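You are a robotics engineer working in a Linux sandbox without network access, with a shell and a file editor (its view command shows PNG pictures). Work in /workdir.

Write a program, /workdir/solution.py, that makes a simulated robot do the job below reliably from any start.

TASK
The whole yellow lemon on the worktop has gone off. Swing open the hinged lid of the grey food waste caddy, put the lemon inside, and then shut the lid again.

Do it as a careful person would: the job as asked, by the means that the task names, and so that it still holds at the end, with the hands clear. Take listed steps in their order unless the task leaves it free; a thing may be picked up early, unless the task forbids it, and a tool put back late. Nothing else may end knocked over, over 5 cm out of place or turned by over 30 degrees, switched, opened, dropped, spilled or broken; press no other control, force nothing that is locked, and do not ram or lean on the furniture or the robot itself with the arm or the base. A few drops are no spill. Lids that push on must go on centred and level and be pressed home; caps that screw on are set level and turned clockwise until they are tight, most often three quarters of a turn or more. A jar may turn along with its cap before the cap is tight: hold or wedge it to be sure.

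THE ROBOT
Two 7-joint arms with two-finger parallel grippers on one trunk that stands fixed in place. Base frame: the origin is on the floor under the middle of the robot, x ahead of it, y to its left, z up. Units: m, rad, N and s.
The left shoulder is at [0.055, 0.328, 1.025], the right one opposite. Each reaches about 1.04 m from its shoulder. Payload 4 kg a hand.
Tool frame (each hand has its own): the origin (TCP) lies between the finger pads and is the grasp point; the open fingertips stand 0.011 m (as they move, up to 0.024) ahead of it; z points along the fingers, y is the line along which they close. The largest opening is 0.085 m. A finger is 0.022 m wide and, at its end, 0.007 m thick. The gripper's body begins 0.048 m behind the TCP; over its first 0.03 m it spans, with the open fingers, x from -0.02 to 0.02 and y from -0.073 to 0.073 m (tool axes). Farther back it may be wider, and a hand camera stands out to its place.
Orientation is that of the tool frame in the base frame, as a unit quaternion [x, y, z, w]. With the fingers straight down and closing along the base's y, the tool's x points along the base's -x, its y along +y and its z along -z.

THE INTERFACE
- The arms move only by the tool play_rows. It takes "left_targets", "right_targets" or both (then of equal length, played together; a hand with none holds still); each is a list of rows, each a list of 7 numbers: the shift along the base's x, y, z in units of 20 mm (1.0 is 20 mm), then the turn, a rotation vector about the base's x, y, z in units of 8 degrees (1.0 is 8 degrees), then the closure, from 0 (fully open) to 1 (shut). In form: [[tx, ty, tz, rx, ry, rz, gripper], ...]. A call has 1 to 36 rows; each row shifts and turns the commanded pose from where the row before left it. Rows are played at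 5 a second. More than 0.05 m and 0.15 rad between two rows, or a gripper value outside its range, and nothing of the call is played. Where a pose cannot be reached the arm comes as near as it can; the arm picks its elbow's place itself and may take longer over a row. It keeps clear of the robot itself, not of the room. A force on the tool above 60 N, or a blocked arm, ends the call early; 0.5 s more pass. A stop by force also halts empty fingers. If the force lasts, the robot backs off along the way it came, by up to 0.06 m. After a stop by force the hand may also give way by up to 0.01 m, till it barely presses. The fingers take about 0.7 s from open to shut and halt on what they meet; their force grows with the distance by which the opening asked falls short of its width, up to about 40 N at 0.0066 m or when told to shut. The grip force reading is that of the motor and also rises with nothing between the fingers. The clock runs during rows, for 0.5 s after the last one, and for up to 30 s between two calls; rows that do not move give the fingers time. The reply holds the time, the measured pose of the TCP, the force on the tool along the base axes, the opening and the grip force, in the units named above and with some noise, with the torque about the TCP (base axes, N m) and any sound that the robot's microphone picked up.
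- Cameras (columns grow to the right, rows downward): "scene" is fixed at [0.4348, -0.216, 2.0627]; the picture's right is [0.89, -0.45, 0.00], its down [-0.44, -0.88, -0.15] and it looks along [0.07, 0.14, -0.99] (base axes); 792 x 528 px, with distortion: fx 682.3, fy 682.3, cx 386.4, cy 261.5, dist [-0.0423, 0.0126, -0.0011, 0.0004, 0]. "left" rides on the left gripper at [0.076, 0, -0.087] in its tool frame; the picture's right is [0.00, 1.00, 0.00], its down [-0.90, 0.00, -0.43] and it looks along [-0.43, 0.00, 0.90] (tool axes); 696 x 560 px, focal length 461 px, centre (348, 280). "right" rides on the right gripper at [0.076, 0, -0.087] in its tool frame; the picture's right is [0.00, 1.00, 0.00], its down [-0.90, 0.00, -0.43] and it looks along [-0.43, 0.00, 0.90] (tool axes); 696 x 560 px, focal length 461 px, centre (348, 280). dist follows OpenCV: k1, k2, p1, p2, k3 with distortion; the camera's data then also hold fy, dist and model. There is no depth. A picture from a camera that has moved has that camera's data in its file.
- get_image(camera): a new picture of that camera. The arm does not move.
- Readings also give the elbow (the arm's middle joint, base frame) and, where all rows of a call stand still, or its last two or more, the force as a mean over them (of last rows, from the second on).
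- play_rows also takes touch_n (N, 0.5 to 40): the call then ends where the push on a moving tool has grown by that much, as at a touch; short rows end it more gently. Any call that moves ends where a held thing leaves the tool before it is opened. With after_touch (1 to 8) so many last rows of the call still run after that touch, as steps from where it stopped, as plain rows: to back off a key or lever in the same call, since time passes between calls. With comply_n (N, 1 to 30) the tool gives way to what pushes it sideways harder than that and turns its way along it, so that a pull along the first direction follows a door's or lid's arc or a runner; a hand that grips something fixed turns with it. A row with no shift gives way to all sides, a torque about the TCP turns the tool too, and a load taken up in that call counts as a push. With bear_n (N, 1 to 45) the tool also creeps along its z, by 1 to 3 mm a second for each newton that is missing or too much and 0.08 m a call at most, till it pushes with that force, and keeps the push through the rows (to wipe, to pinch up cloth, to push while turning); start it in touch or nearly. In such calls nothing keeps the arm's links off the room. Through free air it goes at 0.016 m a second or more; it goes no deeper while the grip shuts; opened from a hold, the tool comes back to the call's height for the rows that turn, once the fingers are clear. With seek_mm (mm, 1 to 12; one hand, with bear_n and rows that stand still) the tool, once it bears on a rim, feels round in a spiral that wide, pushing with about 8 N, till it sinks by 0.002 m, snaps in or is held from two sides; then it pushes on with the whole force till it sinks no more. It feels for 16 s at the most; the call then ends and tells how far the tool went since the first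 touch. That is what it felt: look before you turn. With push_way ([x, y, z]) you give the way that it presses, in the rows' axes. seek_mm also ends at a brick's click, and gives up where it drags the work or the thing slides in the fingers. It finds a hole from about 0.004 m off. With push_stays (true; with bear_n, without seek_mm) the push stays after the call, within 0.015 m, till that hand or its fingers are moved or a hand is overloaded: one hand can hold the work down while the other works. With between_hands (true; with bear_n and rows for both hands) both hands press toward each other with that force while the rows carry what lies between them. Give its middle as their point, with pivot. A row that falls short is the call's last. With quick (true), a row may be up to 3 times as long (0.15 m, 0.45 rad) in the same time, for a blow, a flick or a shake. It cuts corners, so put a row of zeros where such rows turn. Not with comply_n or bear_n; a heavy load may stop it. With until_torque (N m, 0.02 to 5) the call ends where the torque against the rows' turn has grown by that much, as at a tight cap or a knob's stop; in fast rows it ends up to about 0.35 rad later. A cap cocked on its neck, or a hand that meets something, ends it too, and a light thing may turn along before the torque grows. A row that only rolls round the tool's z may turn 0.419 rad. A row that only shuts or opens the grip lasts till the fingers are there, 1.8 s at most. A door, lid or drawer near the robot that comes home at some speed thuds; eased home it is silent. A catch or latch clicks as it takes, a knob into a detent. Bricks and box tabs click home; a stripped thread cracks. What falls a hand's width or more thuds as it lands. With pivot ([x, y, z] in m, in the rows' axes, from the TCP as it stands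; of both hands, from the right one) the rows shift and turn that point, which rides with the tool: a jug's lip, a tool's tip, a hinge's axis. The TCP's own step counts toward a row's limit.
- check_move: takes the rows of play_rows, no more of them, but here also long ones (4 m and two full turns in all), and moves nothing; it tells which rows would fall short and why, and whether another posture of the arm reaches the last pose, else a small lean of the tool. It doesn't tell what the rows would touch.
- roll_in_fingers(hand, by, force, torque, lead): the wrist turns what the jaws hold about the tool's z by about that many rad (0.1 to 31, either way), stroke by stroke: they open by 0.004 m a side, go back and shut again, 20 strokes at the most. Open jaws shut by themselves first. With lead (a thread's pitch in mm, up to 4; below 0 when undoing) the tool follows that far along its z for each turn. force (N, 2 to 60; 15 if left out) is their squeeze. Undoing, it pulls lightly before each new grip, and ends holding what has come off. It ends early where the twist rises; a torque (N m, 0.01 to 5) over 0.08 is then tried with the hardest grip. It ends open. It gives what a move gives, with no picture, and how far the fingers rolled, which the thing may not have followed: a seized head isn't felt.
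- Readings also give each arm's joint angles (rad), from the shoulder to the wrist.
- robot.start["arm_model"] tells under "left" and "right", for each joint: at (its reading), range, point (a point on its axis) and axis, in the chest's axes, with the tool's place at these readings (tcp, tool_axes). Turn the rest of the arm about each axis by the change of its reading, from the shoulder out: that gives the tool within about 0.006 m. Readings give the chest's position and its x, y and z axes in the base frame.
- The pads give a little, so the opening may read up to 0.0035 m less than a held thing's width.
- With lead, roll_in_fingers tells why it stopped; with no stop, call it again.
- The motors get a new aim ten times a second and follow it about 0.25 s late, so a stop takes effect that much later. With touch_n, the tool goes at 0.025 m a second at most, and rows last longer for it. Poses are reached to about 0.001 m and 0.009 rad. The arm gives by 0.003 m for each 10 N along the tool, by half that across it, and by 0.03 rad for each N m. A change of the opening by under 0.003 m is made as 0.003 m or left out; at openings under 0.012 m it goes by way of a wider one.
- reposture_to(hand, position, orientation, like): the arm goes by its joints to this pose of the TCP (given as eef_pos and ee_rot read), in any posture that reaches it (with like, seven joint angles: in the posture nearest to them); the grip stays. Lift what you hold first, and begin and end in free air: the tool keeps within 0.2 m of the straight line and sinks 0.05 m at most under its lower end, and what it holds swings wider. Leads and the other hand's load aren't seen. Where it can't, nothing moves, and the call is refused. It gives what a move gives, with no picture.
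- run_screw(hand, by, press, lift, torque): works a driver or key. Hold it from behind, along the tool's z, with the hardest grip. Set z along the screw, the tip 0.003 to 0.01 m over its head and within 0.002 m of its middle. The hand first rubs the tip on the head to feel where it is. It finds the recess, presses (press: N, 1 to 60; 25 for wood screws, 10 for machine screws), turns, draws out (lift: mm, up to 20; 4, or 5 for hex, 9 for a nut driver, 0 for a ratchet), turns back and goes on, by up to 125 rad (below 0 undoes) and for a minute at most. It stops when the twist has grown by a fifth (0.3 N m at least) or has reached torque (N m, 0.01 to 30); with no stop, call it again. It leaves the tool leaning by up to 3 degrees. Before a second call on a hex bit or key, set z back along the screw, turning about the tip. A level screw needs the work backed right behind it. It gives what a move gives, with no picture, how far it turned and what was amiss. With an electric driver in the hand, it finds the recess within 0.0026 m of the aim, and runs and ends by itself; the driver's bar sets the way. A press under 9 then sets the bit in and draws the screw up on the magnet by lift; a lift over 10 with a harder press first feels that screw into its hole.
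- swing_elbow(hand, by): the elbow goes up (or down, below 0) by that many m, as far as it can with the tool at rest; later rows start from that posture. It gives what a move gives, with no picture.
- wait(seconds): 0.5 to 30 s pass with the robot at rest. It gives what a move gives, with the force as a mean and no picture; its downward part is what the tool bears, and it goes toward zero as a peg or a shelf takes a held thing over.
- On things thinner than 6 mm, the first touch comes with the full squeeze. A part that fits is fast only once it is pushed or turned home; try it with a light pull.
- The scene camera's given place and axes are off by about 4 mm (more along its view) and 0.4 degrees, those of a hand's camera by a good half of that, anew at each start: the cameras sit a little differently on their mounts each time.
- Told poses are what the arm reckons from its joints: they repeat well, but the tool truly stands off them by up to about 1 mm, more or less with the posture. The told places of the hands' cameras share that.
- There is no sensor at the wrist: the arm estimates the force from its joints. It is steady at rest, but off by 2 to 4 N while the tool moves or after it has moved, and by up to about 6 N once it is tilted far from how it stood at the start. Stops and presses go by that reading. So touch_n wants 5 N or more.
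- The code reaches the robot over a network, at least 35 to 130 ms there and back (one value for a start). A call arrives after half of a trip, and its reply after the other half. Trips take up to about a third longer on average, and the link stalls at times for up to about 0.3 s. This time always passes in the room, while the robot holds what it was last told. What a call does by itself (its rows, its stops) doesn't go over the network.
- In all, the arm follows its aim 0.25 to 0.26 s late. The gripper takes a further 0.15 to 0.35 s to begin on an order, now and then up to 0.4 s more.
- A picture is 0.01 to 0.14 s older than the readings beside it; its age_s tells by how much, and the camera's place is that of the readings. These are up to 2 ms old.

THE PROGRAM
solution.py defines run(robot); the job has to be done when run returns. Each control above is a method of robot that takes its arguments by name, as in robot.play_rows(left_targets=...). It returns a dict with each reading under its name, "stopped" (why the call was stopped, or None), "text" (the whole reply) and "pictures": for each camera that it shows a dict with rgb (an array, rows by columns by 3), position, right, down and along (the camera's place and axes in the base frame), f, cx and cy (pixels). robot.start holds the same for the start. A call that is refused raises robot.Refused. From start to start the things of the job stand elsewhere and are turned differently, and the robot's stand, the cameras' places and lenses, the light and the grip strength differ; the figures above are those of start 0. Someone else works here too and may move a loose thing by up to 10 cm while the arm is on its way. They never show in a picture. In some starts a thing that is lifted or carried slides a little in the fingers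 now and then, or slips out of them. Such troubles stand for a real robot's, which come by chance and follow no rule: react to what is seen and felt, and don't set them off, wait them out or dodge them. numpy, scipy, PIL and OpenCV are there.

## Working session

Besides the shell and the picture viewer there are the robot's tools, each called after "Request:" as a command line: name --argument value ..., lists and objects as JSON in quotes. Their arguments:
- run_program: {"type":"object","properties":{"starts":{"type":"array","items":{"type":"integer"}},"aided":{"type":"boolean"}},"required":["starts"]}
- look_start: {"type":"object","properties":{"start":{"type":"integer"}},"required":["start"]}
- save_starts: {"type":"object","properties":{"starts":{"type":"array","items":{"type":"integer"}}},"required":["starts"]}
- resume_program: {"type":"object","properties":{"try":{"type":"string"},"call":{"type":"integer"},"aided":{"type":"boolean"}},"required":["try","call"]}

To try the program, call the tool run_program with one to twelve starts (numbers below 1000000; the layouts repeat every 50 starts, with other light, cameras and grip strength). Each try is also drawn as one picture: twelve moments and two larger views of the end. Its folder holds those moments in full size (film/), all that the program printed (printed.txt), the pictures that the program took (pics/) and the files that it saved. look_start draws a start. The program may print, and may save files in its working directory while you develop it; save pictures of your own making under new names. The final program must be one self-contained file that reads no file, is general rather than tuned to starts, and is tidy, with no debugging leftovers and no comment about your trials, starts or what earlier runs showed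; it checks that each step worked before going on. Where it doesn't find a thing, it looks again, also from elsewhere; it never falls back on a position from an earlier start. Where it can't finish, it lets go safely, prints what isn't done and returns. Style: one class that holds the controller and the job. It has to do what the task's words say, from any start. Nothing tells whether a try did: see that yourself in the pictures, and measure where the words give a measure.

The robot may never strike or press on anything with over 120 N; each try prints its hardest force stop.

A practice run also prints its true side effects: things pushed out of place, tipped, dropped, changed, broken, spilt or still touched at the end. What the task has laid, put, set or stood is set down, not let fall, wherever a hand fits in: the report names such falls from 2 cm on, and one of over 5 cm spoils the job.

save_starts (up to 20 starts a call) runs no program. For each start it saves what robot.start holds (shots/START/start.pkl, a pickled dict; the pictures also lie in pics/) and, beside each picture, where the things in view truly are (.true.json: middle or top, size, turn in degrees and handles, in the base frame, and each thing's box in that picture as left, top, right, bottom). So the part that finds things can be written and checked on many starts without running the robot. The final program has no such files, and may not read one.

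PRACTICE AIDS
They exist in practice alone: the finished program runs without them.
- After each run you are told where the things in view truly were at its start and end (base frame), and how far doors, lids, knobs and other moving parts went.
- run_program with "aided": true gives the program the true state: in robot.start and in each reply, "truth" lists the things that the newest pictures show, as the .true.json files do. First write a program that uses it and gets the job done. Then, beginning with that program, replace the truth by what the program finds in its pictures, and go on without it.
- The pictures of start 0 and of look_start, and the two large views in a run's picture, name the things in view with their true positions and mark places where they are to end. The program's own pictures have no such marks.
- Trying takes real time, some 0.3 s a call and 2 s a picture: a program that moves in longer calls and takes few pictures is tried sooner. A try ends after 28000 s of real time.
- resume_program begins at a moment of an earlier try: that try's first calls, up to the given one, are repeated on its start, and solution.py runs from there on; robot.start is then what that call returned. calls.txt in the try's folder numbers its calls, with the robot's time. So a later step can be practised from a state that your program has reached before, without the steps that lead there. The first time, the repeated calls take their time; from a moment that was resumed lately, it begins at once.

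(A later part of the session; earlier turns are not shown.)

```bash
cd /workdir && sed -n 700,1100p dev/main.py; cat dev/log.py
```

```text
            bends, value = minimise(cost, seeds[cost(seeds).argmin()], spread, 14, 96)
            p, R = route(bends, 100)
            gaps = 0.05 * self.slack(hand, p, R, balls, self.lid, 0.05)[:, 0]
            if gaps.min() > min(0.015, gaps[0], max(gaps[-1], 0)) - 0.003:
                p[-1], R[-1] = goal
                return value, p[1:], R[1:]
        return np.inf, None, None

    def tab_pose(self, pinch, lean, lid, gap=0.0):
        """Tool poses that hold the tab, or stand off it by a gap, at lid angles and leans."""
        across, roll, flip = pinch
        origin, axes = frames(self.caddy)
        lid_axes = axes @ turn(1, -lid)
        R = lid_axes @ turn(1, -lean) @ turn(0, np.pi + roll)
        contact = np.array([across, 0, pad_tip(TAB_WIDTH * np.cos(roll)) - pinch_depth(roll)])
        tab = origin + axes @ HINGE + lid_axes @ TAB + np.asarray(gap)[..., None] * lid_axes[..., 0]
        return tab - R @ contact, R * [flip, flip, 1]

    def plan_swings(self):
        """Ways to swing the lid, the best first: cost, hand, pinch and the lean at each angle of the arc."""
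        balls, plans = hand_balls(0.075, with_fingertips=False), []
        for hand in SIDE:
            for across, roll, (low, high), (shut_low, shut_high) in PINCHES:
                for flip in (1, -1):
                    pinch = across, np.radians(roll), flip
                    degrees = np.arange(low, high + 1, 2.5)
                    leans = np.radians(degrees)
                    gaps = seat(pinch, leans).clip(min=0)
                    p, R = self.tab_pose(pinch, leans, ARC[:, None], gaps)
                    costs = penalty(self.slack(hand, p, R, balls, ARC[:, None], 0.01)) + (gaps / 0.003) ** 2
                    costs[0, (degrees < shut_low) | (degrees > shut_high)] = np.inf
                    q = joints_for(hand, p, R)
                    # A rolled pinch creeps along the pads when it pivots on the tab.
                    pivoting = 2 * (leans - leans[:, None]) ** 2 + 0.3 * abs(roll) * np.abs(leans - leans[:, None])
                    total, trail = costs[0], []
                    for k in range(1, len(ARC)):
                        ways = total[:, None] + ((q[k] - q[k - 1][:, None]) ** 2).sum(-1) + pivoting
                        trail.append(ways.argmin(0))
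                        total = ways.min(0) + costs[k]
                    picks = [total.argmin()]
                    for before in reversed(trail):
                        picks.append(before[picks[-1]])
                    plans.append((total.min() + 0.05 * abs(roll), hand, pinch, leans[picks[::-1]]))
        return sorted(plans, key=lambda plan: plan[0])

    def plan_grasp(self, hand, centre, heading, like=None):
        """The cost and pose of the best grip round the lemon's waist; if given, with the hand turned like an earlier one."""
        balls, limits = hand_balls(0.08), np.array([0.3, 0.95, 0.2])

        def rotation(angles, yaw):
            return turn(2, yaw + angles[..., 0]) @ turn(1, angles[..., 1]) @ turn(0, np.pi + angles[..., 2])

        def cost(angles, yaw):
            R = rotation(angles, yaw)[:, None]
            p = centre + 0.003 * UP + np.array([0, 0, 0.05])[:, None] * UP - np.array([0, 0.05, 0])[:, None] * R[..., 2]
            slack = self.slack(hand, p, R, balls[balls[:, 2] < -0.02], self.lid, 0.015)
            return penalty(slack).mean(1) + 0.5 * ((angles / limits) ** 2 + 4 * (angles / limits) ** 8).sum(1)

        yaws = [heading, heading + np.pi]
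        if like is not None:
            yaws = [max(yaws, key=lambda yaw: np.trace(rotation(np.zeros(3), yaw) @ like.T))]
        options = [(*minimise(lambda angles: cost(angles, yaw), np.zeros(3), limits / 2, 6), yaw) for yaw in yaws]
        angles, value, yaw = min(options, key=lambda option: option[1])
        return value, centre + 0.003 * UP, rotation(angles, yaw)

    def plan_descent(self, hand, load):
        """The cost and poses of the best way from above the caddy down to its floor, or as deep as the arm gets."""
        origin, axes = frames(self.caddy)
        balls = np.vstack([hand_balls(0.07), load])
        lowest = CADDY_FLOOR + LEMON_REACH + 0.01

        def path(ends, t):
            bottom = ends[..., None, :6].clip(min=[-1, -1, lowest, -9, -9, -9])
            top = bottom * [1, 1, 0, 1, 1, 1] + np.insert(ends[..., None, 6:], 2, 0.26, -1)
            p, R = frames(top + t[:, None] * (bottom - top))
            return origin + p @ axes.T, R * [1, -1, -1]

        def cost(ends, t=np.linspace(0, 1, 12)):
            p, R = path(ends, t)
            costs = penalty(self.slack(hand, p, R, balls, OPEN, 0.012))
            inside = outside(ends[:, 0], ends[:, 1], 0.05, 0.06, 0.02).clip(min=0)
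            return (costs.mean(1) + costs.max(1) + 60 * np.abs(ends[:, 2] - lowest) + 1000 * inside
                    + (ends[:, 4:6] ** 2).sum(1) + (ends[:, 8:] ** 2).sum(1))

        seeds = np.zeros((3000, 11))
        seeds[:, :6] = RANDOM.uniform([-0.05, -0.06, lowest, -np.pi, -0.65, -0.65], [0.05, 0.06, 0.14, np.pi, 0.65, 0.65], (3000, 6))
        seeds = seeds[np.argsort(cost(seeds, np.ones(1)))[:150]]
        spread = [0.01, 0.01, 0.015, 0.2, 0.1, 0.1, 0.03, 0.03, 0.1, 0.1, 0.1]
        results = []
        for _ in range(3):
            seeds = seeds[np.argsort(cost(seeds))]
            results.append(minimise(cost, seeds[0], spread, 16, 120))
            seeds = np.vstack([seeds[np.cos(seeds[:, 3] - seeds[0, 3]) < 0.8], seeds[-1]])
        ends, value = min(results, key=lambda result: result[1])
        return value, *path(ends, np.linspace(0, 1, 12))

    def appraise(self, hand, lemon):
        """What it costs a hand to fetch the lemon, to carry it over the caddy and to take it down inside."""
        grasp, p, R = self.plan_grasp(hand, *lemon)
        load = self.lemon_balls(R, lemon[1])
        descent, ps, Rs = self.plan_descent(hand, load)
        fetch = self.plan_route(hand, rest_joints(hand), self.ease(hand, p - 0.11 * R[:, 2], R), NO_LOAD)[0]
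        carry = self.plan_route(hand, joints_for(hand, p + 0.05 * UP, R), (ps[0], Rs[0]), load)[0]
        return grasp + fetch, carry, descent

    # ------------------------------------------------------------ the lid

    def stand_off(self, pinch, lean, distance):
        # Leaning a little more keeps the gap from costing any reach.
        p, R = self.tab_pose(pinch, lean + 0.07 * max(lean, 0), self.lid, seat(pinch, lean) + 0.008)
        return p - distance * R[:, 2], R

    def reach_tab(self, hand, pinch, lean, press):
        """Bring the open fingers to the lid's rim on both sides of the tab, looking on the way."""
        if not self.travel(hand, *self.viewpoint(hand, *self.stand_off(pinch, lean, 0.1))):
            return False
        views = [self.look(hand)]
        if self.survey(views[0]) > 0.045 or not self.travel(hand, *self.ease(hand, *self.stand_off(pinch, lean, 0.09))):
            return False
        views.append(self.look(hand))
        if not self.confirm(views):
            return False
        self.follow(hand, *self.stand_off(pinch, lean, 0.03), step=0.012)
        if not self.confirm(views + [self.look(hand)]):
            return False
        # Closing fingers also advance, so most of their closing is done before they touch.
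        self.opening[hand] = TAB_WIDTH + 0.008
        return (self.follow(hand, *self.stand_off(pinch, lean, 0.0), step=0.005, touch_n=15)
                and self.follow(hand, *self.tab_pose(pinch, lean, self.lid, seat(pinch, lean) - press), step=0.002))

    def holds_tab(self, hand):
        return abs(self.width(hand) - TAB_WIDTH) < 0.0025 and self.state[hand + "_grasp_force"] > 3

    def tab_path(self, pinch, leans, arc):
        """Tool poses that carry the pinched tab along the arc, ending firmly shut or just short of the open stop."""
        p, R = self.tab_pose(pinch, leans[0], arc[0], np.array([seat(pinch, leans[0]), 0.0]))
        seated = (p[0] - p[1]) @ R
        angles = np.interp(arc, ARC, ARC - np.radians(np.r_[0.6, np.zeros(len(ARC) - 2), 1.5]))
        # The upright lid is kept in slight tension: pushed down, it would tip the caddy backward.
        p, R = self.tab_pose(pinch, leans, angles, np.interp(angles, [0, 1.45, OPEN], [0, 0.002, 0.0008]))
        return p + R @ seated, R

    def swing_once(self, plan, goal, press):
        """Pinch the tab and carry it along the lid's arc; tells whether the lid is then seen at its goal."""
        _, hand, pinch, leans = plan
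        arc, leans = (ARC, leans) if goal else (ARC[::-1], leans[::-1])
        held = self.reach_tab(hand, pinch, leans[0], press)
        if held:
            self.grip(hand, TAB_WIDTH - 0.0045)
            held = self.holds_tab(hand)
        if held:
            p, R = self.tab_path(pinch, leans, arc)
            held = self.follow(hand, p[1:-1], R[1:-1], step=0.01) and self.follow(hand, p[-1], R[-1], step=0.001)
            held = held and self.holds_tab(hand)
        if held:
            self.lid = goal
        self.back_off(hand)
        return held and self.travel(hand, *self.viewpoint(hand, *self.aim[hand])) and self.survey(self.look(hand)) < 0.045

    def back_off(self, hand):
        """Open the fingers and take them away from the tab: outward from the hinge, then backward."""
        self.grip(hand, FULL_OPENING)
        (p, R), (origin, axes) = self.aim[hand], frames(self.caddy)
        outward = unit((p - origin) @ axes * [1, 0, 1] - HINGE) @ axes.T
        self.follow(hand, [p + 0.008 * outward, p + 0.008 * outward - 0.03 * R[:, 2]], [R, R], step=0.006)
        self.follow(hand, *self.ease(hand, p + 0.008 * outward - 0.08 * R[:, 2], R), step=0.015)

    def swing_lid(self, goal):
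        for attempt in range(8):
            if self.lid == goal:
                return
            plans = self.plan_swings()
            plans = [plan for plan in plans if plan[0] < plans[0][0] + 6]
            # The open lid would give way to the fingers, so only the shut one is pressed.
            press = (0.0012 if goal else -0.0005) + 0.0005 * (attempt % 3)
            swung = self.swing_once(plans[attempt // 2 % len(plans)], goal, press)
            if not (swung and goal):
                self.find_caddy()
        if self.lid != goal:
            raise RuntimeError("the lid's tab can't be held")

    # ------------------------------------------------------------ the lemon

    def lemon_balls(self, R, heading):
        """The lemon in the frame of a tool that has just gripped it."""
        along = turn(2, heading)[:, 0] @ R
        return np.array([[*(k * along - 0.003 * UP @ R), radius] for k, radius in ((-0.022, 0.021), (0, 0.03), (0.022, 0.021))])

    def holds_lemon(self, hand):
        if self.opening[hand] == 0 and self.width(hand) > 0.035:
            return True
        self.load[hand] = NO_LOAD
        return False

    def pick_lemon(self, hand, lemon):
        _, p, R = self.plan_grasp(hand, *lemon)
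        for distance in (0.11, 0.06):
            if not self.travel(hand, *self.ease(hand, p - distance * R[:, 2], R)):
                return False
            expected, lemon = lemon, self.spot_lemon(self.look(hand))
            if lemon is None or np.linalg.norm(lemon[0] - expected[0]) > distance / 4 or abs(np.sin(lemon[1] - expected[1])) > 0.5:
                return False
            _, p, R = self.plan_grasp(hand, *lemon, like=R)
        self.follow(hand, p - 0.05 * R[:, 2], R, step=0.01)
        if self.follow(hand, p, R, step=0.005, touch_n=15):
            self.grip(hand, 0.0)
        if not self.holds_lemon(hand):
            self.grip(hand, FULL_OPENING)
            self.follow(hand, p - 0.08 * R[:, 2], R, step=0.015)
            return False
        self.load[hand], self.picked_at = self.lemon_balls(R, lemon[1]), (p, R)
        self.follow(hand, p + 0.05 * UP, R, step=0.01)
        return self.holds_lemon(hand)

    def clearance(self, hand, floor):
        """How high the held lemon hangs over a level."""
        load = self.load[hand]
        return (placed(load[:, :3], *self.aim[hand])[:, 2] - load[:, 3]).min() - floor

    def set_down(self, hand, floor, opening):
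        """Lower the held lemon onto what lies under it and let go."""
        p, R = self.aim[hand]
        self.follow(hand, p - max(self.clearance(hand, floor), 0.001) * UP, R, step=0.004, touch_n=10)
        self.load[hand] = NO_LOAD
        self.grip(hand, opening)

    def lay_down(self, hand, p, R):
        """Put the held lemon back on the worktop, at a pose like the one that picked it up."""
        if not self.travel(hand, p + 0.04 * UP, R) and self.holds_lemon(hand):
            self.unfold(hand, WORKTOP + 0.45)
            self.travel(hand, p + 0.04 * UP, R)
        if self.holds_lemon(hand):
            self.set_down(hand, WORKTOP, FULL_OPENING)
            self.follow(hand, self.aim[hand][0] - 0.1 * R[:, 2], R, step=0.015)

    def hand_over(self, hand, heading):
        """Lay the held lemon beside the caddy, where and how the other arm takes it best."""
        (other,), (p, R) = set(SIDE) - {hand}, self.picked_at
        side, options = np.sign((p - self.caddy[:3]) @ np.cross(UP, self.inward)), []
        for offset in (0.22, 0.27, 0.33, 0.4):
            spot = self.strip_point(side * offset) * [1, 1, 0] + p[2] * UP
            bearing = np.arctan2(*(spot - shoulder(other))[1::-1])
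            turned = turn(2, (bearing - heading + np.pi / 2) % np.pi - np.pi / 2) @ R
            cost = penalty(self.slack(hand, spot + 0.04 * UP, turned, self.balls(hand), self.lid, 0.03))
            options.append((cost + sum(self.appraise(other, (spot, bearing))), spot, turned))
        self.lay_down(hand, *min(options, key=lambda option: option[0])[1:])

    def put_in(self, hand):
        """Take the held lemon down to the caddy's floor; tells whether it is seen to lie there."""
        for _ in range(3):
            _, p, R = self.plan_descent(hand, self.load[hand])
            if not self.travel(hand, p[0], R[0]):
                return False
            before, view = self.caddy, self.look(hand)
            if not self.holds_lemon(hand):
                return self.sees_lemon_inside(view)
            off = self.survey(view)
            if off > 0.04:
                return False
            if off > 0.008:
                continue
            p += self.caddy[:3] - before[:3]
            self.follow(hand, p, R, step=0.005, touch_n=15)
            reached = np.linalg.norm(p - self.aim[hand][0], axis=1).argmin()
            floor = self.caddy[2] + CADDY_FLOOR
            if self.holds_lemon(hand) and self.clearance(hand, floor) < 0.045:
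                self.set_down(hand, floor, 0.072)
            self.follow(hand, p[reached::-1], R[reached::-1], step=0.012)
            if not self.holds_lemon(hand):
                self.grip(hand, FULL_OPENING)
                return self.sees_lemon_inside(self.look(hand))
        return False

    def bin_lemon(self):
        for _ in range(7):
            scene = self.overview()
            if self.sees_lemon_inside(scene):
                return
            lemon = self.spot_lemon(scene) or self.search_lemon()
            costs = {hand: self.appraise(hand, lemon) for hand in SIDE}
            ways = {(a, b): costs[a][0] + (costs[a][1] if a == b else 4.5) + costs[b][2] for a in SIDE for b in SIDE}
            picker, placer = min(ways, key=ways.get)
            if self.pick_lemon(picker, lemon):
                if picker != placer:
                    self.hand_over(picker, lemon[1])
                elif self.put_in(picker):
                    return
            self.let_go()
            self.find_caddy()
            self.swing_lid(OPEN)
        raise RuntimeError("the lemon can't be brought into the caddy")

    # ------------------------------------------------------------ the job

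    def let_go(self):
        for hand in SIDE:
            if self.holds_lemon(hand):
                self.lay_down(hand, *self.picked_at)
            if self.opening[hand] != FULL_OPENING:
                self.grip(hand, FULL_OPENING)

    def run(self):
        steps = [("open the lid", lambda: self.swing_lid(OPEN)), ("put the lemon inside", self.bin_lemon),
                 ("shut the lid", lambda: self.swing_lid(0.0))]
        try:
            for hand in SIDE:
                self.unfold(hand, WORKTOP + 0.32)
            self.find_caddy()
            while steps:
                steps[0][1]()
                steps.pop(0)
            print("Done: the lemon lies in the caddy and the lid is shut.")
        except (RuntimeError, self.robot.Refused) as trouble:
            print(f"Not done: {', '.join(name for name, _ in steps)} ({trouble}).")
            self.let_go()
        if self.caddy is not None:
            for hand in SIDE:
                self.rest(hand)


def run(robot):
    CaddyJob(robot).run()


import pickle, time as _time
np.set_printoptions(precision=3, suppress=True, linewidth=200)
_print = print
_log = open('log.txt', 'w')
def print(*a):
    _print(*a, file=_log, flush=True)
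    if isinstance(a[0], str) and a[0].startswith(('Done', 'Not done', 'END')): _print(*a)
class Logged(CaddyJob):
    truth = {}
    views = []
    def t(s): return '%5.1f' % s.state['time_s']
    def true_caddy(s):
        c, l = s.truth.get('food waste caddy'), s.truth.get('food waste caddy lid')
        return None if not (c and l) else (np.array(c['centre']), np.radians(c['yaw'] - 90), l['now'], np.array(l['handles'][0]))
    def err(s):
        t = s.true_caddy()
        if t is None or s.caddy is None: return ''
        o, A = frames(s.caddy); L = A @ turn(1, -s.lid)
        return 'true %s lid %.0f xy err %s tab err(u,s,n) %s' % (t[0][:2], t[2], np.round((o - t[0])[:2] * 1000), np.round((o + A @ HINGE + L @ [.1965, 0, .004] - t[3]) @ L * 1000, 1))
    def look(s, camera):
        v = super().look(camera)
        for t in s.state.get('truth') or []: s.truth[t['name']] = t
        s.views.append(dict(view=dict(v), camera=camera, caddy=s.caddy, lid=s.lid, truth=dict(s.truth), why=__import__('inspect').stack()[1].function, t=s.state['time_s']))
        s.last = v
        return v
    def note(s, hand, reply):
        aim = s.aim[hand]; ok = super().note(hand, reply)
        if not ok or np.linalg.norm(s.pose(hand)[0] - aim[0]) > .003: print(s.t(), '  !!' if not ok else '  ..', hand, reply['stopped'], [(k, reply[k]) for k in reply if not k.startswith(('left_', 'right_', 'chest', 'time', 'text', 'pict', 'truth', 'stopped'))], s.state[hand + '_wrist_force'], (s.pose(hand)[0] - aim[0]) * 1000, '%.3f' % Rotation.from_matrix(s.pose(hand)[1] @ aim[1].T).magnitude(), s.state[hand + '_joint angles'])
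        for l in reply['text'].split('\n'):
            if 'sound' in l or 'thud' in l or 'heard' in l: print(s.t(), '  ##', l)
        return ok
    def survey(s, view):
        r = super().survey(view)
        print(s.t(), 'survey %.4f score %.2f' % (r, fit_caddy([s.last], s.caddy, s.lid, 0.0001, (1.2,))[0]), s.err()); return r
    def confirm(s, views):
        r = super().confirm(views)
        print(s.t(), 'confirm', r, 'score %.2f' % fit_caddy(views[-1:], s.caddy, s.lid, 0.0005, (1.2,))[0], s.err()); return r
    def find_caddy(s):
        super().find_caddy(); print(s.t(), 'find_caddy', s.caddy, '%.0f' % np.degrees(s.lid), s.err())
    def sees_lemon_inside(s, view):
        r = super().sees_lemon_inside(view); print(s.t(), 'inside', r, s.truth.get('lemon', {}).get('centre')); return r
    def spot_lemon(s, view):
        r = super().spot_lemon(view); t = s.truth.get('lemon')
        print(s.t(), 'lemon', r and (r[0], round(float(r[1]), 2)), t and t['centre'], '' if r else yellow_blobs(s.last, .929)); return r
    def grip(s, hand, o):
        super().grip(hand, o)
        if o < .08: print(s.t(), 'grip', hand, '%.4f' % o, s.width(hand), s.state[hand + '_grasp_force'], s.state[hand + '_wrist_force'])
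    def raise_elbow(s, hand):
        e = lambda: np.linalg.norm(elbow_at(hand, joints_for(hand, *s.aim[hand])) - s.state[hand + '_elbow']); a = e()
        super().raise_elbow(hand)
        print(s.t(), 'at', hand, s.pose(hand)[0], 'elbow off %.3f -> %.3f' % (a, e()), np.round(s.state[hand + '_joint angles'], 2))
    def swing_once(s, plan, goal, press):
        print(s.t(), 'SWING %.1f' % plan[0], plan[1], np.array(plan[2]), np.degrees(plan[3][::4])); r = super().swing_once(plan, goal, press); print(s.t(), 'swing', r); return r
    def pick_lemon(s, hand, lemon):
        r = super().pick_lemon(hand, lemon); print(s.t(), 'PICK', hand, r, s.width(hand)); return r
    def put_in(s, hand):
        r = super().put_in(hand); print(s.t(), 'PUT', hand, r, s.truth.get('lemon', {}).get('centre'), s.err()); return r
    def back_off(s, hand):
        print(s.t(), 'back_off', s.width(hand), s.state[hand + '_wrist_force'], s.state[hand + '_joint angles']); super().back_off(hand)
    def hand_over(s, hand, h):
        print(s.t(), 'HANDOVER'); super().hand_over(hand, h)
    def appraise(s, hand, lemon):
        r = super().appraise(hand, lemon); print(s.t(), 'appraise', hand, lemon[0], np.array(r)); return r
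    def plan_route(s, hand, first, goal, load):
        r = super().plan_route(hand, first, goal, load)
        if __import__('inspect').stack()[1].function == 'sweep':
            print(s.t(), 'route', hand, '%.2f' % r[0], 'NO ROUTE !!' if r[1] is None else 'gap %.0f' % (50 * s.slack(hand, r[1], r[2], s.balls(hand), s.lid, .05)[:, 0].min()))
        return r
    def set_down(s, hand, floor, o):
        a = s.pose(hand)[0]; super().set_down(hand, floor, o); print(s.t(), 'set_down', a, s.pose(hand)[0], 'tilt %.0f' % np.degrees(np.arccos(-s.pose(hand)[1][2, 2])))
def run(robot):
    j = Logged(robot); j.views = []; j.truth = {}
    try: j.run()
    finally:
        for v in j.views: v['view'].pop('gradients', None)
        pickle.dump(j.views, open('views.pkl', 'wb'))
        print('END', j.t(), 'cpu %.0f' % _time.process_time())
```

```bash
cd /workdir && cat dev/main.py dev/log.py > solution.py && python -c "import ast;ast.parse(open('solution.py').read())"
```

```text
(no output)
```

Request:
run_program --starts '[20,22,12,2,16,18,26,28,4,7,11,23]' --aided true

```text
start 20: the program ran to its end; ended at 227 s after 78 calls; force stops 0; side effects: none; picture: runs/024_start20/film.png
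truly, at the start (base frame, m): food waste caddy lid middle [0.654, -0.123, 1.095], turned to -0.0 degrees (shut 0.0, open 108.0); lemon middle [0.574, 0.077, 0.928]; food waste caddy middle [0.653, -0.122, 0.994], turned 41.0 degrees; food waste caddy handle middle [0.592, -0.051, 1.053], turned to -94.0 degrees (shut -94.0, open 94.0)
truly, at the end (base frame, m): food waste caddy lid middle [0.62, -0.144, 1.095], turned to -0.0 degrees (shut 0.0, open 108.0); lemon middle [0.601, -0.153, 0.932]; food waste caddy middle [0.619, -0.143, 0.994], turned 38.0 degrees
truly, parts that move: food waste caddy lid turns from 0 (shut) to 108 (open) degrees: -0 at the start, -0 to 108 on the way, -0 at the end; food waste caddy handle turns from -94 (shut) to 94 (open) degrees: -94 at the start, -94 to -94 on the way, -94 at the end; spray rocker turns from 12 (shut) to 0 (open) degrees: 0 at the start, 0 to 0 on the way, 0 at the end; pause button slides from 3 (shut) to 0 (open) mm: -0 at the start, -0 to -0 on the way, -0 at the end; spray head slides from 0 (shut) to 150 (open) mm: -0 at the start, -0 to -0 on the way, -0 at the end
Done: the lemon lies in the caddy and the lid is shut.
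END 226.7 cpu 24

start 22: the program ran to its end; ended at 192 s after 66 calls; force stops 0; side effects: none; picture: runs/024_start22/film.png
truly, at the start (base frame, m): food waste caddy lid middle [0.605, 0.013, 1.095], turned to -0.0 degrees (shut 0.0, open 108.0); lemon middle [0.537, 0.389, 0.928]; food waste caddy middle [0.606, 0.013, 0.994], turned -109.0 degrees
truly, at the end (base frame, m): food waste caddy lid middle [0.613, 0.009, 1.095], turned to -0.0 degrees (shut 0.0, open 108.0); lemon middle [0.617, 0.001, 0.932]; food waste caddy middle [0.614, 0.009, 0.994], turned -109.0 degrees
truly, parts that move: food waste caddy lid turns from 0 (shut) to 108 (open) degrees: -0 at the start, -0 to 108 on the way, -0 at the end; food waste caddy handle turns from -94 (shut) to 94 (open) degrees: -94 at the start, -94 to -94 on the way, -94 at the end; spray rocker turns from 12 (shut) to 0 (open) degrees: 0 at the start, 0 to 0 on the way, 0 at the end; spray head slides from 0 (shut) to 150 (open) mm: -0 at the start, -0 to -0 on the way, -0 at the end; pause button slides from 3 (shut) to 0 (open) mm: -0 at the start, -0 to -0 on the way, -0 at the end; tap spout turns from -29 (shut) to 75 (open) degrees: -29.3 at the start, -29.3 to -29.3 on the way, -29.3 at the end; strainer knob slides from 0 (shut) to 4 (open) mm: 0 at the start, 0 to 0 on the way, 0 at the end
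Done: the lemon lies in the caddy and the lid is shut.
END 191.6 cpu 20

start 12: the program ran to its end; ended at 181 s after 62 calls; force stops 0; side effects: none; picture: runs/024_start12/film.png
truly, at the start (base frame, m): food waste caddy lid middle [0.586, -0.25, 1.095], turned to -0.0 degrees (shut 0.0, open 108.0); lemon middle [0.492, 0.137, 0.928]; food waste caddy middle [0.586, -0.249, 0.994], turned 28.0 degrees; food waste caddy handle middle [0.541, -0.167, 1.053], turned to -94.0 degrees (shut -94.0, open 94.0)
truly, at the end (base frame, m): food waste caddy lid middle [0.577, -0.235, 1.095], turned to -0.0 degrees (shut 0.0, open 108.0); lemon middle [0.574, -0.226, 0.932]; food waste caddy middle [0.577, -0.235, 0.994], turned 29.0 degrees
truly, parts that move: food waste caddy lid turns from 0 (shut) to 108 (open) degrees: -0 at the start, -0 to 108 on the way, -0 at the end; food waste caddy handle turns from -94 (shut) to 94 (open) degrees: -94 at the start, -94 to -94 on the way, -94 at the end; spray head slides from 0 (shut) to 150 (open) mm: -0 at the start, -0 to -0 on the way, -0 at the end
Done: the lemon lies in the caddy and the lid is shut.
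END 181.3 cpu 19

start 2: the program ran to its end; ended at 193 s after 64 calls; force stops 0; side effects: none; picture: runs/024_start2/film.png
truly, at the start (base frame, m): food waste caddy lid middle [0.649, 0.057, 1.095], turned to -0.0 degrees (shut 0.0, open 108.0); lemon middle [0.606, 0.3, 0.928]; food waste caddy middle [0.649, 0.058, 0.994], turned -3.0 degrees; food waste caddy handle middle [0.654, 0.152, 1.053], turned to -94.0 degrees (shut -94.0, open 94.0)
truly, at the end (base frame, m): food waste caddy lid middle [0.648, 0.069, 1.095], turned to -0.0 degrees (shut 0.0, open 108.0); lemon middle [0.649, 0.063, 0.932]; food waste caddy middle [0.648, 0.07, 0.994], turned -2.0 degrees
truly, parts that move: food waste caddy lid turns from 0 (shut) to 108 (open) degrees: -0 at the start, -0 to 108 on the way, -0 at the end; food waste caddy handle turns from -94 (shut) to 94 (open) degrees: -94 at the start, -94 to -94 on the way, -94 at the end; spray rocker turns from 12 (shut) to 0 (open) degrees: 0 at the start, 0 to 0 on the way, 0 at the end; spray head slides from 0 (shut) to 150 (open) mm: -0 at the start, -0 to -0 on the way, -0 at the end; pause button slides from 3 (shut) to 0 (open) mm: -0 at the start, -0 to -0 on the way, -0 at the end; strainer knob slides from 0 (shut) to 4 (open) mm: 0 at the start, 0 to 0 on the way, 0 at the end
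Done: the lemon lies in the caddy and the lid is shut.
END 192.9 cpu 20

start 16: the program ran to its end; ended at 185 s after 62 calls; force stops 0; side effects: none; picture: runs/024_start16/film.png
truly, at the start (base frame, m): food waste caddy lid middle [0.655, -0.069, 1.095], turned to -0.0 degrees (shut 0.0, open 108.0); lemon middle [0.683, 0.112, 0.928]; food waste caddy middle [0.654, -0.069, 0.994], turned 98.0 degrees; food waste caddy handle middle [0.561, -0.083, 1.053], turned to -94.0 degrees (shut -94.0, open 94.0)
truly, at the end (base frame, m): food waste caddy lid middle [0.652, -0.069, 1.095], turned to -0.0 degrees (shut 0.0, open 108.0); lemon middle [0.654, -0.088, 0.932]; food waste caddy middle [0.651, -0.069, 0.994], turned 99.0 degrees
truly, parts that move: food waste caddy lid turns from 0 (shut) to 108 (open) degrees: -0 at the start, -0 to 108 on the way, -0 at the end; food waste caddy handle turns from -94 (shut) to 94 (open) degrees: -94 at the start, -94 to -94 on the way, -94 at the end; spray rocker turns from 12 (shut) to 0 (open) degrees: 0 at the start, 0 to 0 on the way, 0 at the end; pause button slides from 3 (shut) to 0 (open) mm: -0 at the start, -0 to -0 on the way, -0 at the end; spray head slides from 0 (shut) to 150 (open) mm: -0 at the start, -0 to -0 on the way, -0 at the end; tap spout turns from -29 (shut) to 75 (open) degrees: -29.3 at the start, -29.3 to -29.3 on the way, -29.3 at the end; strainer knob slides from 0 (shut) to 4 (open) mm: 0 at the start, 0 to 0 on the way, 0 at the end
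Done: the lemon lies in the caddy and the lid is shut.
END 184.9 cpu 21

start 18: the program ran to its end; ended at 242 s after 83 calls; force stops 0; side effects: none; picture: runs/024_start18/film.png
truly, at the start (base frame, m): food waste caddy lid middle [0.609, -0.198, 1.095], turned to -0.0 degrees (shut 0.0, open 108.0); lemon middle [0.714, 0.091, 0.928]; food waste caddy middle [0.609, -0.197, 0.994], turned 15.0 degrees; food waste caddy handle middle [0.584, -0.107, 1.053], turned to -94.0 degrees (shut -94.0, open 94.0)
truly, at the end (base frame, m): food waste caddy lid middle [0.613, -0.229, 1.095], turned to -0.0 degrees (shut 0.0, open 108.0); lemon middle [0.661, -0.219, 0.932]; food waste caddy middle [0.613, -0.228, 0.994], turned 15.0 degrees
truly, parts that move: food waste caddy lid turns from 0 (shut) to 108 (open) degrees: -0 at the start, -0 to 108 on the way, -0 at the end; food waste caddy handle turns from -94 (shut) to 94 (open) degrees: -94 at the start, -94 to -94 on the way, -94 at the end; spray rocker turns from 12 (shut) to 0 (open) degrees: 0 at the start, 0 to 0 on the way, 0 at the end; spray head slides from 0 (shut) to 150 (open) mm: -0 at the start, -0 to -0 on the way, -0 at the end; pause button slides from 3 (shut) to 0 (open) mm: -0 at the start, -0 to -0 on the way, -0 at the end; tap spout turns from -29 (shut) to 75 (open) degrees: -29.3 at the start, -29.3 to -29.3 on the way, -29.3 at the end; strainer knob slides from 0 (shut) to 4 (open) mm: 0 at the start, 0 to 0 on the way, 0 at the end; tap temperature collar turns from 0 (shut) to 80 (open) degrees: 0 at the start, 0 to 0 on the way, 0 at the end
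Done: the lemon lies in the caddy and the lid is shut.
END 241.6 cpu 25

start 26: the program ran to its end; ended at 178 s after 62 calls; force stops 0; side effects: none; picture: runs/024_start26/film.png
truly, at the start (base frame, m): food waste caddy lid middle [0.691, -0.221, 1.096], turned to -0.0 degrees (shut 0.0, open 108.0); lemon middle [0.592, 0.04, 0.928]; food waste caddy middle [0.691, -0.221, 0.995], turned 94.0 degrees; food waste caddy handle middle [0.597, -0.227, 1.053], turned to -94.0 degrees (shut -94.0, open 94.0)
truly, at the end (base frame, m): food waste caddy lid middle [0.678, -0.223, 1.095], turned to -0.0 degrees (shut 0.0, open 108.0); lemon middle [0.71, -0.275, 0.932]; food waste caddy middle [0.677, -0.223, 0.994], turned 94.0 degrees
truly, parts that move: food waste caddy lid turns from 0 (shut) to 108 (open) degrees: -0 at the start, -0 to 108 on the way, -0 at the end; food waste caddy handle turns from -94 (shut) to 94 (open) degrees: -94 at the start, -94 to -94 on the way, -94 at the end; spray head slides from 0 (shut) to 150 (open) mm: -0 at the start, -0 to -0 on the way, -0 at the end; tap lever turns from 0 (shut) to 24 (open) degrees: 0 at the start, 0 to 0 on the way, 0 at the end
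Done: the lemon lies in the caddy and the lid is shut.
END 177.8 cpu 20

start 28: the program ran to its end; ended at 173 s after 61 calls; force stops 0; side effects: none; picture: runs/024_start28/film.png
truly, at the start (base frame, m): food waste caddy lid middle [0.667, -0.286, 1.095], turned to -0.0 degrees (shut 0.0, open 108.0); lemon middle [0.64, 0.354, 0.928]; food waste caddy middle [0.666, -0.286, 0.994], turned 116.0 degrees; food waste caddy handle middle [0.582, -0.327, 1.053], turned to -94.0 degrees (shut -94.0, open 94.0)
truly, at the end (base frame, m): food waste caddy lid middle [0.662, -0.286, 1.095], turned to -0.0 degrees (shut 0.0, open 108.0); lemon middle [0.667, -0.295, 0.932]; food waste caddy middle [0.661, -0.286, 0.994], turned 116.0 degrees
truly, parts that move: food waste caddy lid turns from 0 (shut) to 108 (open) degrees: -0 at the start, -0 to 108 on the way, -0 at the end; food waste caddy handle turns from -94 (shut) to 94 (open) degrees: -94 at the start, -94 to -94 on the way, -94 at the end; spray head slides from 0 (shut) to 150 (open) mm: -0 at the start, -0 to -0 on the way, -0 at the end; spray rocker turns from 12 (shut) to 0 (open) degrees: 0 at the start, 0 to 0 on the way, 0 at the end; pause button slides from 3 (shut) to 0 (open) mm: -0 at the start, -0 to -0 on the way, -0 at the end; toaster browning dial turns from 0 (shut) to 250 (open) degrees: 100 at the start, 100 to 100 on the way, 100 at the end; strainer knob slides from 0 (shut) to 4 (open) mm: 0 at the start, 0 to 0 on the way, 0 at the end
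Done: the lemon lies in the caddy and the lid is shut.
END 172.5 cpu 20

start 4: the program ran to its end; ended at 164 s after 59 calls; force stops 0; side effects: none; picture: runs/024_start4/film.png
truly, at the start (base frame, m): food waste caddy lid middle [0.662, -0.244, 1.095], turned to -0.0 degrees (shut 0.0, open 108.0); lemon middle [0.725, 0.184, 0.928]; food waste caddy middle [0.663, -0.243, 0.994], turned -45.0 degrees; food waste caddy handle middle [0.729, -0.177, 1.053], turned to -94.0 degrees (shut -94.0, open 94.0)
truly, at the end (base frame, m): food waste caddy lid middle [0.66, -0.24, 1.095], turned to -0.0 degrees (shut 0.0, open 108.0); lemon middle [0.641, -0.235, 0.932]; food waste caddy middle [0.661, -0.239, 0.994], turned -45.0 degrees
truly, parts that move: food waste caddy lid turns from 0 (shut) to 108 (open) degrees: -0 at the start, -0 to 108 on the way, -0 at the end; food waste caddy handle turns from -94 (shut) to 94 (open) degrees: -94 at the start, -94 to -94 on the way, -94 at the end; pause button slides from 3 (shut) to 0 (open) mm: -0 at the start, -0 to -0 on the way, -0 at the end; spray rocker turns from 12 (shut) to 0 (open) degrees: 0 at the start, 0 to 0 on the way, 0 at the end; spray head slides from 0 (shut) to 150 (open) mm: -0 at the start, -0 to -0 on the way, -0 at the end; tap spout turns from -29 (shut) to 75 (open) degrees: -29.3 at the start, -29.3 to -29.3 on the way, -29.3 at the end; strainer knob slides from 0 (shut) to 4 (open) mm: 0 at the start, 0 to 0 on the way, 0 at the end
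Done: the lemon lies in the caddy and the lid is shut.
END 163.9 cpu 19

start 7: the program ran to its end; ended at 175 s after 65 calls; force stops 0; side effects: none; picture: runs/024_start7/film.png
truly, at the start (base frame, m): food waste caddy lid middle [0.424, -0.526, 1.096], turned to -0.0 degrees (shut 0.0, open 108.0); lemon middle [0.669, -0.226, 0.928]; food waste caddy middle [0.424, -0.527, 0.995], turned 144.0 degrees; food waste caddy handle middle [0.368, -0.602, 1.054], turned to -94.0 degrees (shut -94.0, open 94.0); sponge middle [0.414, -0.824, 0.914]; greasy plate middle [0.159, -1.036, 0.91], turned -135.0 degrees
truly, at the end (base frame, m): food waste caddy lid middle [0.42, -0.528, 1.096], turned to -0.0 degrees (shut 0.0, open 108.0); food waste caddy middle [0.42, -0.53, 0.995], turned 145.0 degrees; food waste caddy handle middle [0.366, -0.607, 1.054], turned to -94.0 degrees (shut -94.0, open 94.0); sponge middle [0.414, -0.824, 0.914]; greasy plate middle [0.159, -1.036, 0.91], turned -135.0 degrees
truly, parts that move: food waste caddy lid turns from 0 (shut) to 108 (open) degrees: -0 at the start, -0 to 108 on the way, -0 at the end; food waste caddy handle turns from -94 (shut) to 94 (open) degrees: -94 at the start, -94 to -94 on the way, -94 at the end; pause button slides from 3 (shut) to 0 (open) mm: -0 at the start, -0 to -0 on the way, -0 at the end; spray rocker turns from 12 (shut) to 0 (open) degrees: 0 at the start, 0 to 0 on the way, 0 at the end; spray head slides from 0 (shut) to 150 (open) mm: -0 at the start, -0 to -0 on the way, -0 at the end; tap spout turns from -29 (shut) to 75 (open) degrees: -29.3 at the start, -29.3 to -29.3 on the way, -29.3 at the end
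Done: the lemon lies in the caddy and the lid is shut.
END 174.5 cpu 19

start 11: the program ran to its end; ended at 177 s after 61 calls; force stops 0; side effects: none; picture: runs/024_start11/film.png
truly, at the start (base frame, m): food waste caddy lid middle [0.568, -0.121, 1.095], turned to -0.0 degrees (shut 0.0, open 108.0); lemon middle [0.607, 0.331, 0.928]; food waste caddy middle [0.569, -0.12, 0.994], turned -49.0 degrees; food waste caddy handle middle [0.64, -0.059, 1.053], turned to -94.0 degrees (shut -94.0, open 94.0)
truly, at the end (base frame, m): food waste caddy lid middle [0.57, -0.121, 1.095], turned to -0.0 degrees (shut 0.0, open 108.0); lemon middle [0.582, -0.121, 0.932]; food waste caddy middle [0.571, -0.12, 0.994], turned -49.0 degrees
truly, parts that move: food waste caddy lid turns from 0 (shut) to 108 (open) degrees: -0 at the start, -0 to 108 on the way, -0 at the end; food waste caddy handle turns from -94 (shut) to 94 (open) degrees: -94 at the start, -94 to -94 on the way, -94 at the end; pause button slides from 3 (shut) to 0 (open) mm: -0 at the start, -0 to -0 on the way, -0 at the end; spray rocker turns from 12 (shut) to 0 (open) degrees: 0 at the start, 0 to 0 on the way, 0 at the end; spray head slides from 0 (shut) to 150 (open) mm: -0 at the start, -0 to -0 on the way, -0 at the end; tap spout turns from -29 (shut) to 75 (open) degrees: -29.3 at the start, -29.3 to -29.3 on the way, -29.3 at the end; toaster browning dial turns from 0 (shut) to 250 (open) degrees: 100 at the start, 100 to 100 on the way, 100 at the end; strainer knob slides from 0 (shut) to 4 (open) mm: 0 at the start, 0 to 0 on the way, 0 at the end
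Done: the lemon lies in the caddy and the lid is shut.
END 176.9 cpu 20

start 23: the program ran to its end; ended at 182 s after 61 calls; force stops 0; side effects: none; picture: runs/024_start23/film.png
truly, at the start (base frame, m): food waste caddy lid middle [0.709, -0.222, 1.095], turned to -0.0 degrees (shut 0.0, open 108.0); lemon middle [0.737, 0.393, 0.928]; food waste caddy middle [0.71, -0.222, 0.994], turned -65.0 degrees
truly, at the end (base frame, m): food waste caddy lid middle [0.708, -0.218, 1.095], turned to -0.0 degrees (shut 0.0, open 108.0); lemon middle [0.751, -0.248, 0.934]; food waste caddy middle [0.708, -0.218, 0.994], turned -64.0 degrees
truly, parts that move: food waste caddy lid turns from 0 (shut) to 108 (open) degrees: -0 at the start, -0 to 108 on the way, -0 at the end; food waste caddy handle turns from -94 (shut) to 94 (open) degrees: -94 at the start, -94 to -94 on the way, -94 at the end; pause button slides from 3 (shut) to 0 (open) mm: -0 at the start, -0 to -0 on the way, -0 at the end; spray rocker turns from 12 (shut) to 0 (open) degrees: 0 at the start, 0 to 0 on the way, 0 at the end; spray head slides from 0 (shut) to 150 (open) mm: -0 at the start, -0 to -0 on the way, -0 at the end; tap spout turns from -29 (shut) to 75 (open) degrees: -29.3 at the start, -29.3 to -29.3 on the way, -29.3 at the end; toaster browning dial turns from 0 (shut) to 250 (open) degrees: 100 at the start, 100 to 100 on the way, 100 at the end
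Done: the lemon lies in the caddy and the lid is shut.
END 181.6 cpu 20
```

```bash
cd /workdir; for s in 20 22 12 2 16 18 26 28 4 7 11 23; do echo "== $s"; grep -E '!!|##|False|HANDOVER|appraise' runs/024_start$s/log.txt | cut -c1-260; grep route runs/024_start$s/log.txt | awk '{printf "%s/%s ", $(NF-2), $NF}'; echo; done
```

```text
== 20
 40.0 confirm False score 0.16 true [ 0.653 -0.122] lid -0 xy err [-1.  1.] tab err(u,s,n) [-9.  47.3  1.9]
 44.9 swing False
106.4 inside False [0.574, 0.077, 0.928]
117.1 appraise left [0.573 0.079 0.929] [0.042 1.174 4.292]
117.1 appraise right [0.573 0.079 0.929] [0.41  1.154 0.002]
0.00/76 0.00/56 0.00/79 0.00/126 0.00/68 0.02/69 0.15/55 0.52/21 0.51/24 0.47/48 0.01/40 1.46/29 0.10/35 0.03/69 0.00/58 0.00/129 
== 22
 82.9 inside False [0.537, 0.389, 0.928]
 82.9 appraise left [0.541 0.392 0.929] [0.    0.381 0.032]
 82.9 appraise right [0.541 0.392 0.929] [1.192 0.506 0.023]
0.00/137 0.00/89 0.00/85 0.00/119 0.00/129 0.00/79 0.38/48 0.01/57 0.00/126 0.00/89 0.00/78 0.00/130 
== 12
 79.2   !! right None [('right hand out of reach, approached as far as the arm can', 'row 6 (row 6: joint 6 at its end (1 is at the shoulder); short by 0.011 m and 0.0 rad)'), ("right joints allow a turn about the tool's z of", [3.142, -2.967])] [-1.9, 0.6, -0
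 82.4 inside False [0.492, 0.137, 0.928]
 82.4 appraise left [0.494 0.141 0.929] [0.    1.085 3.973]
 82.4 appraise right [0.494 0.141 0.929] [0.108 0.751 0.   ]
0.00/92 0.00/75 0.04/65 0.05/52 0.11/67 0.00/79 0.74/49 0.05/55 0.06/67 0.00/66 0.00/127 
== 2
 77.7 inside False [0.606, 0.3, 0.928]
 85.4 appraise left [0.609 0.3   0.929] [0.057 1.099 0.023]
 85.4 appraise right [0.609 0.3   0.929] [1.253 1.876 0.111]
0.00/171 0.00/88 0.00/82 0.00/200 0.88/20 0.95/23 0.05/35 1.17/29 0.08/50 0.00/196 0.00/85 0.00/77 0.00/166 
== 16
 75.4 inside False [0.683, 0.112, 0.928]
 75.4 appraise left [0.673 0.109 0.929] [0.22  1.694 0.176]
 75.4 appraise right [0.673 0.109 0.929] [0.493 1.535 2.378]
0.00/127 0.00/70 0.00/89 0.00/64 0.03/37 0.07/31 1.41/17 0.09/33 0.00/65 0.00/99 0.00/59 0.00/122 
== 18
 38.3 confirm False score 0.07 true [ 0.626 -0.243] lid -0 xy err [-17.  48.] tab err(u,s,n) [-49.8  -4.8   0. ]
 43.2 swing False
106.3 inside False [0.714, 0.091, 0.928]
106.3 appraise left [0.703 0.102 0.929] [0.161 1.012 1.744]
106.3 appraise right [0.703 0.102 0.929] [2.471 2.438 0.002]
0.00/120 0.00/63 0.00/87 0.00/130 0.00/65 0.04/54 0.07/52 0.00/118 0.00/68 0.95/39 0.56/39 0.16/49 0.14/58 0.04/59 0.00/52 0.00/110 
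== 26
 71.5 inside False [0.592, 0.04, 0.928]
 71.5 appraise left [0.591 0.043 0.929] [0.003 1.404 1.995]
 71.5 appraise right [0.591 0.043 0.929] [0.044 1.027 3.658]
0.00/126 0.00/70 0.00/88 0.00/64 0.00/60 0.00/48 0.64/27 0.27/26 0.00/67 0.00/99 0.00/61 0.00/126 
== 28
 69.6 inside False [0.64, 0.354, 0.928]
 69.6 appraise left [0.646 0.352 0.929] [0.    0.42  3.489]
 69.6 appraise right [0.646 0.352 0.929] [1.503 0.563 0.715]
0.00/135 0.00/72 0.00/89 0.00/85 0.02/71 0.00/56 0.50/49 0.02/54 0.00/100 0.00/62 0.00/133 
== 4
 69.6 inside False [0.725, 0.184, 0.928]
 69.6 appraise left [0.724 0.173 0.929] [0.07  0.537 1.669]
 69.6 appraise right [0.724 0.173 0.929] [0.369 0.488 0.008]
0.00/180 0.00/88 0.00/83 0.00/197 0.09/59 0.00/56 0.50/45 0.00/62 0.00/86 0.00/71 0.00/170 
== 7
 73.6 inside False [0.669, -0.226, 0.928]
 73.6 appraise left [ 0.664 -0.233  0.929] [0.926 0.426 8.646]
 73.6 appraise right [ 0.664 -0.233  0.929] [0.046 0.389 0.   ]
0.00/91 0.00/63 0.11/43 0.01/51 0.05/60 0.00/79 0.41/48 0.10/47 0.11/55 0.00/52 0.00/86 
== 11
 71.6 inside False [0.607, 0.331, 0.928]
 71.6 appraise left [0.599 0.328 0.929] [0.    0.529 0.034]
 71.6 appraise right [0.599 0.328 0.929] [0.654 0.588 0.005]
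0.00/166 0.00/99 0.00/88 0.00/213 0.00/129 0.00/79 0.55/47 0.05/55 0.00/218 0.00/89 0.00/86 0.00/152 
== 23
 74.1 inside False [0.737, 0.393, 0.928]
 74.1 appraise left [0.738 0.405 0.929] [0.016 0.453 2.538]
 74.1 appraise right [0.738 0.405 0.929] [7.368 0.817 0.036]
0.00/181 0.00/91 0.00/80 0.00/188 0.00/124 0.00/77 0.46/49 0.06/57 0.00/194 0.00/83 0.00/80 0.00/164 
```

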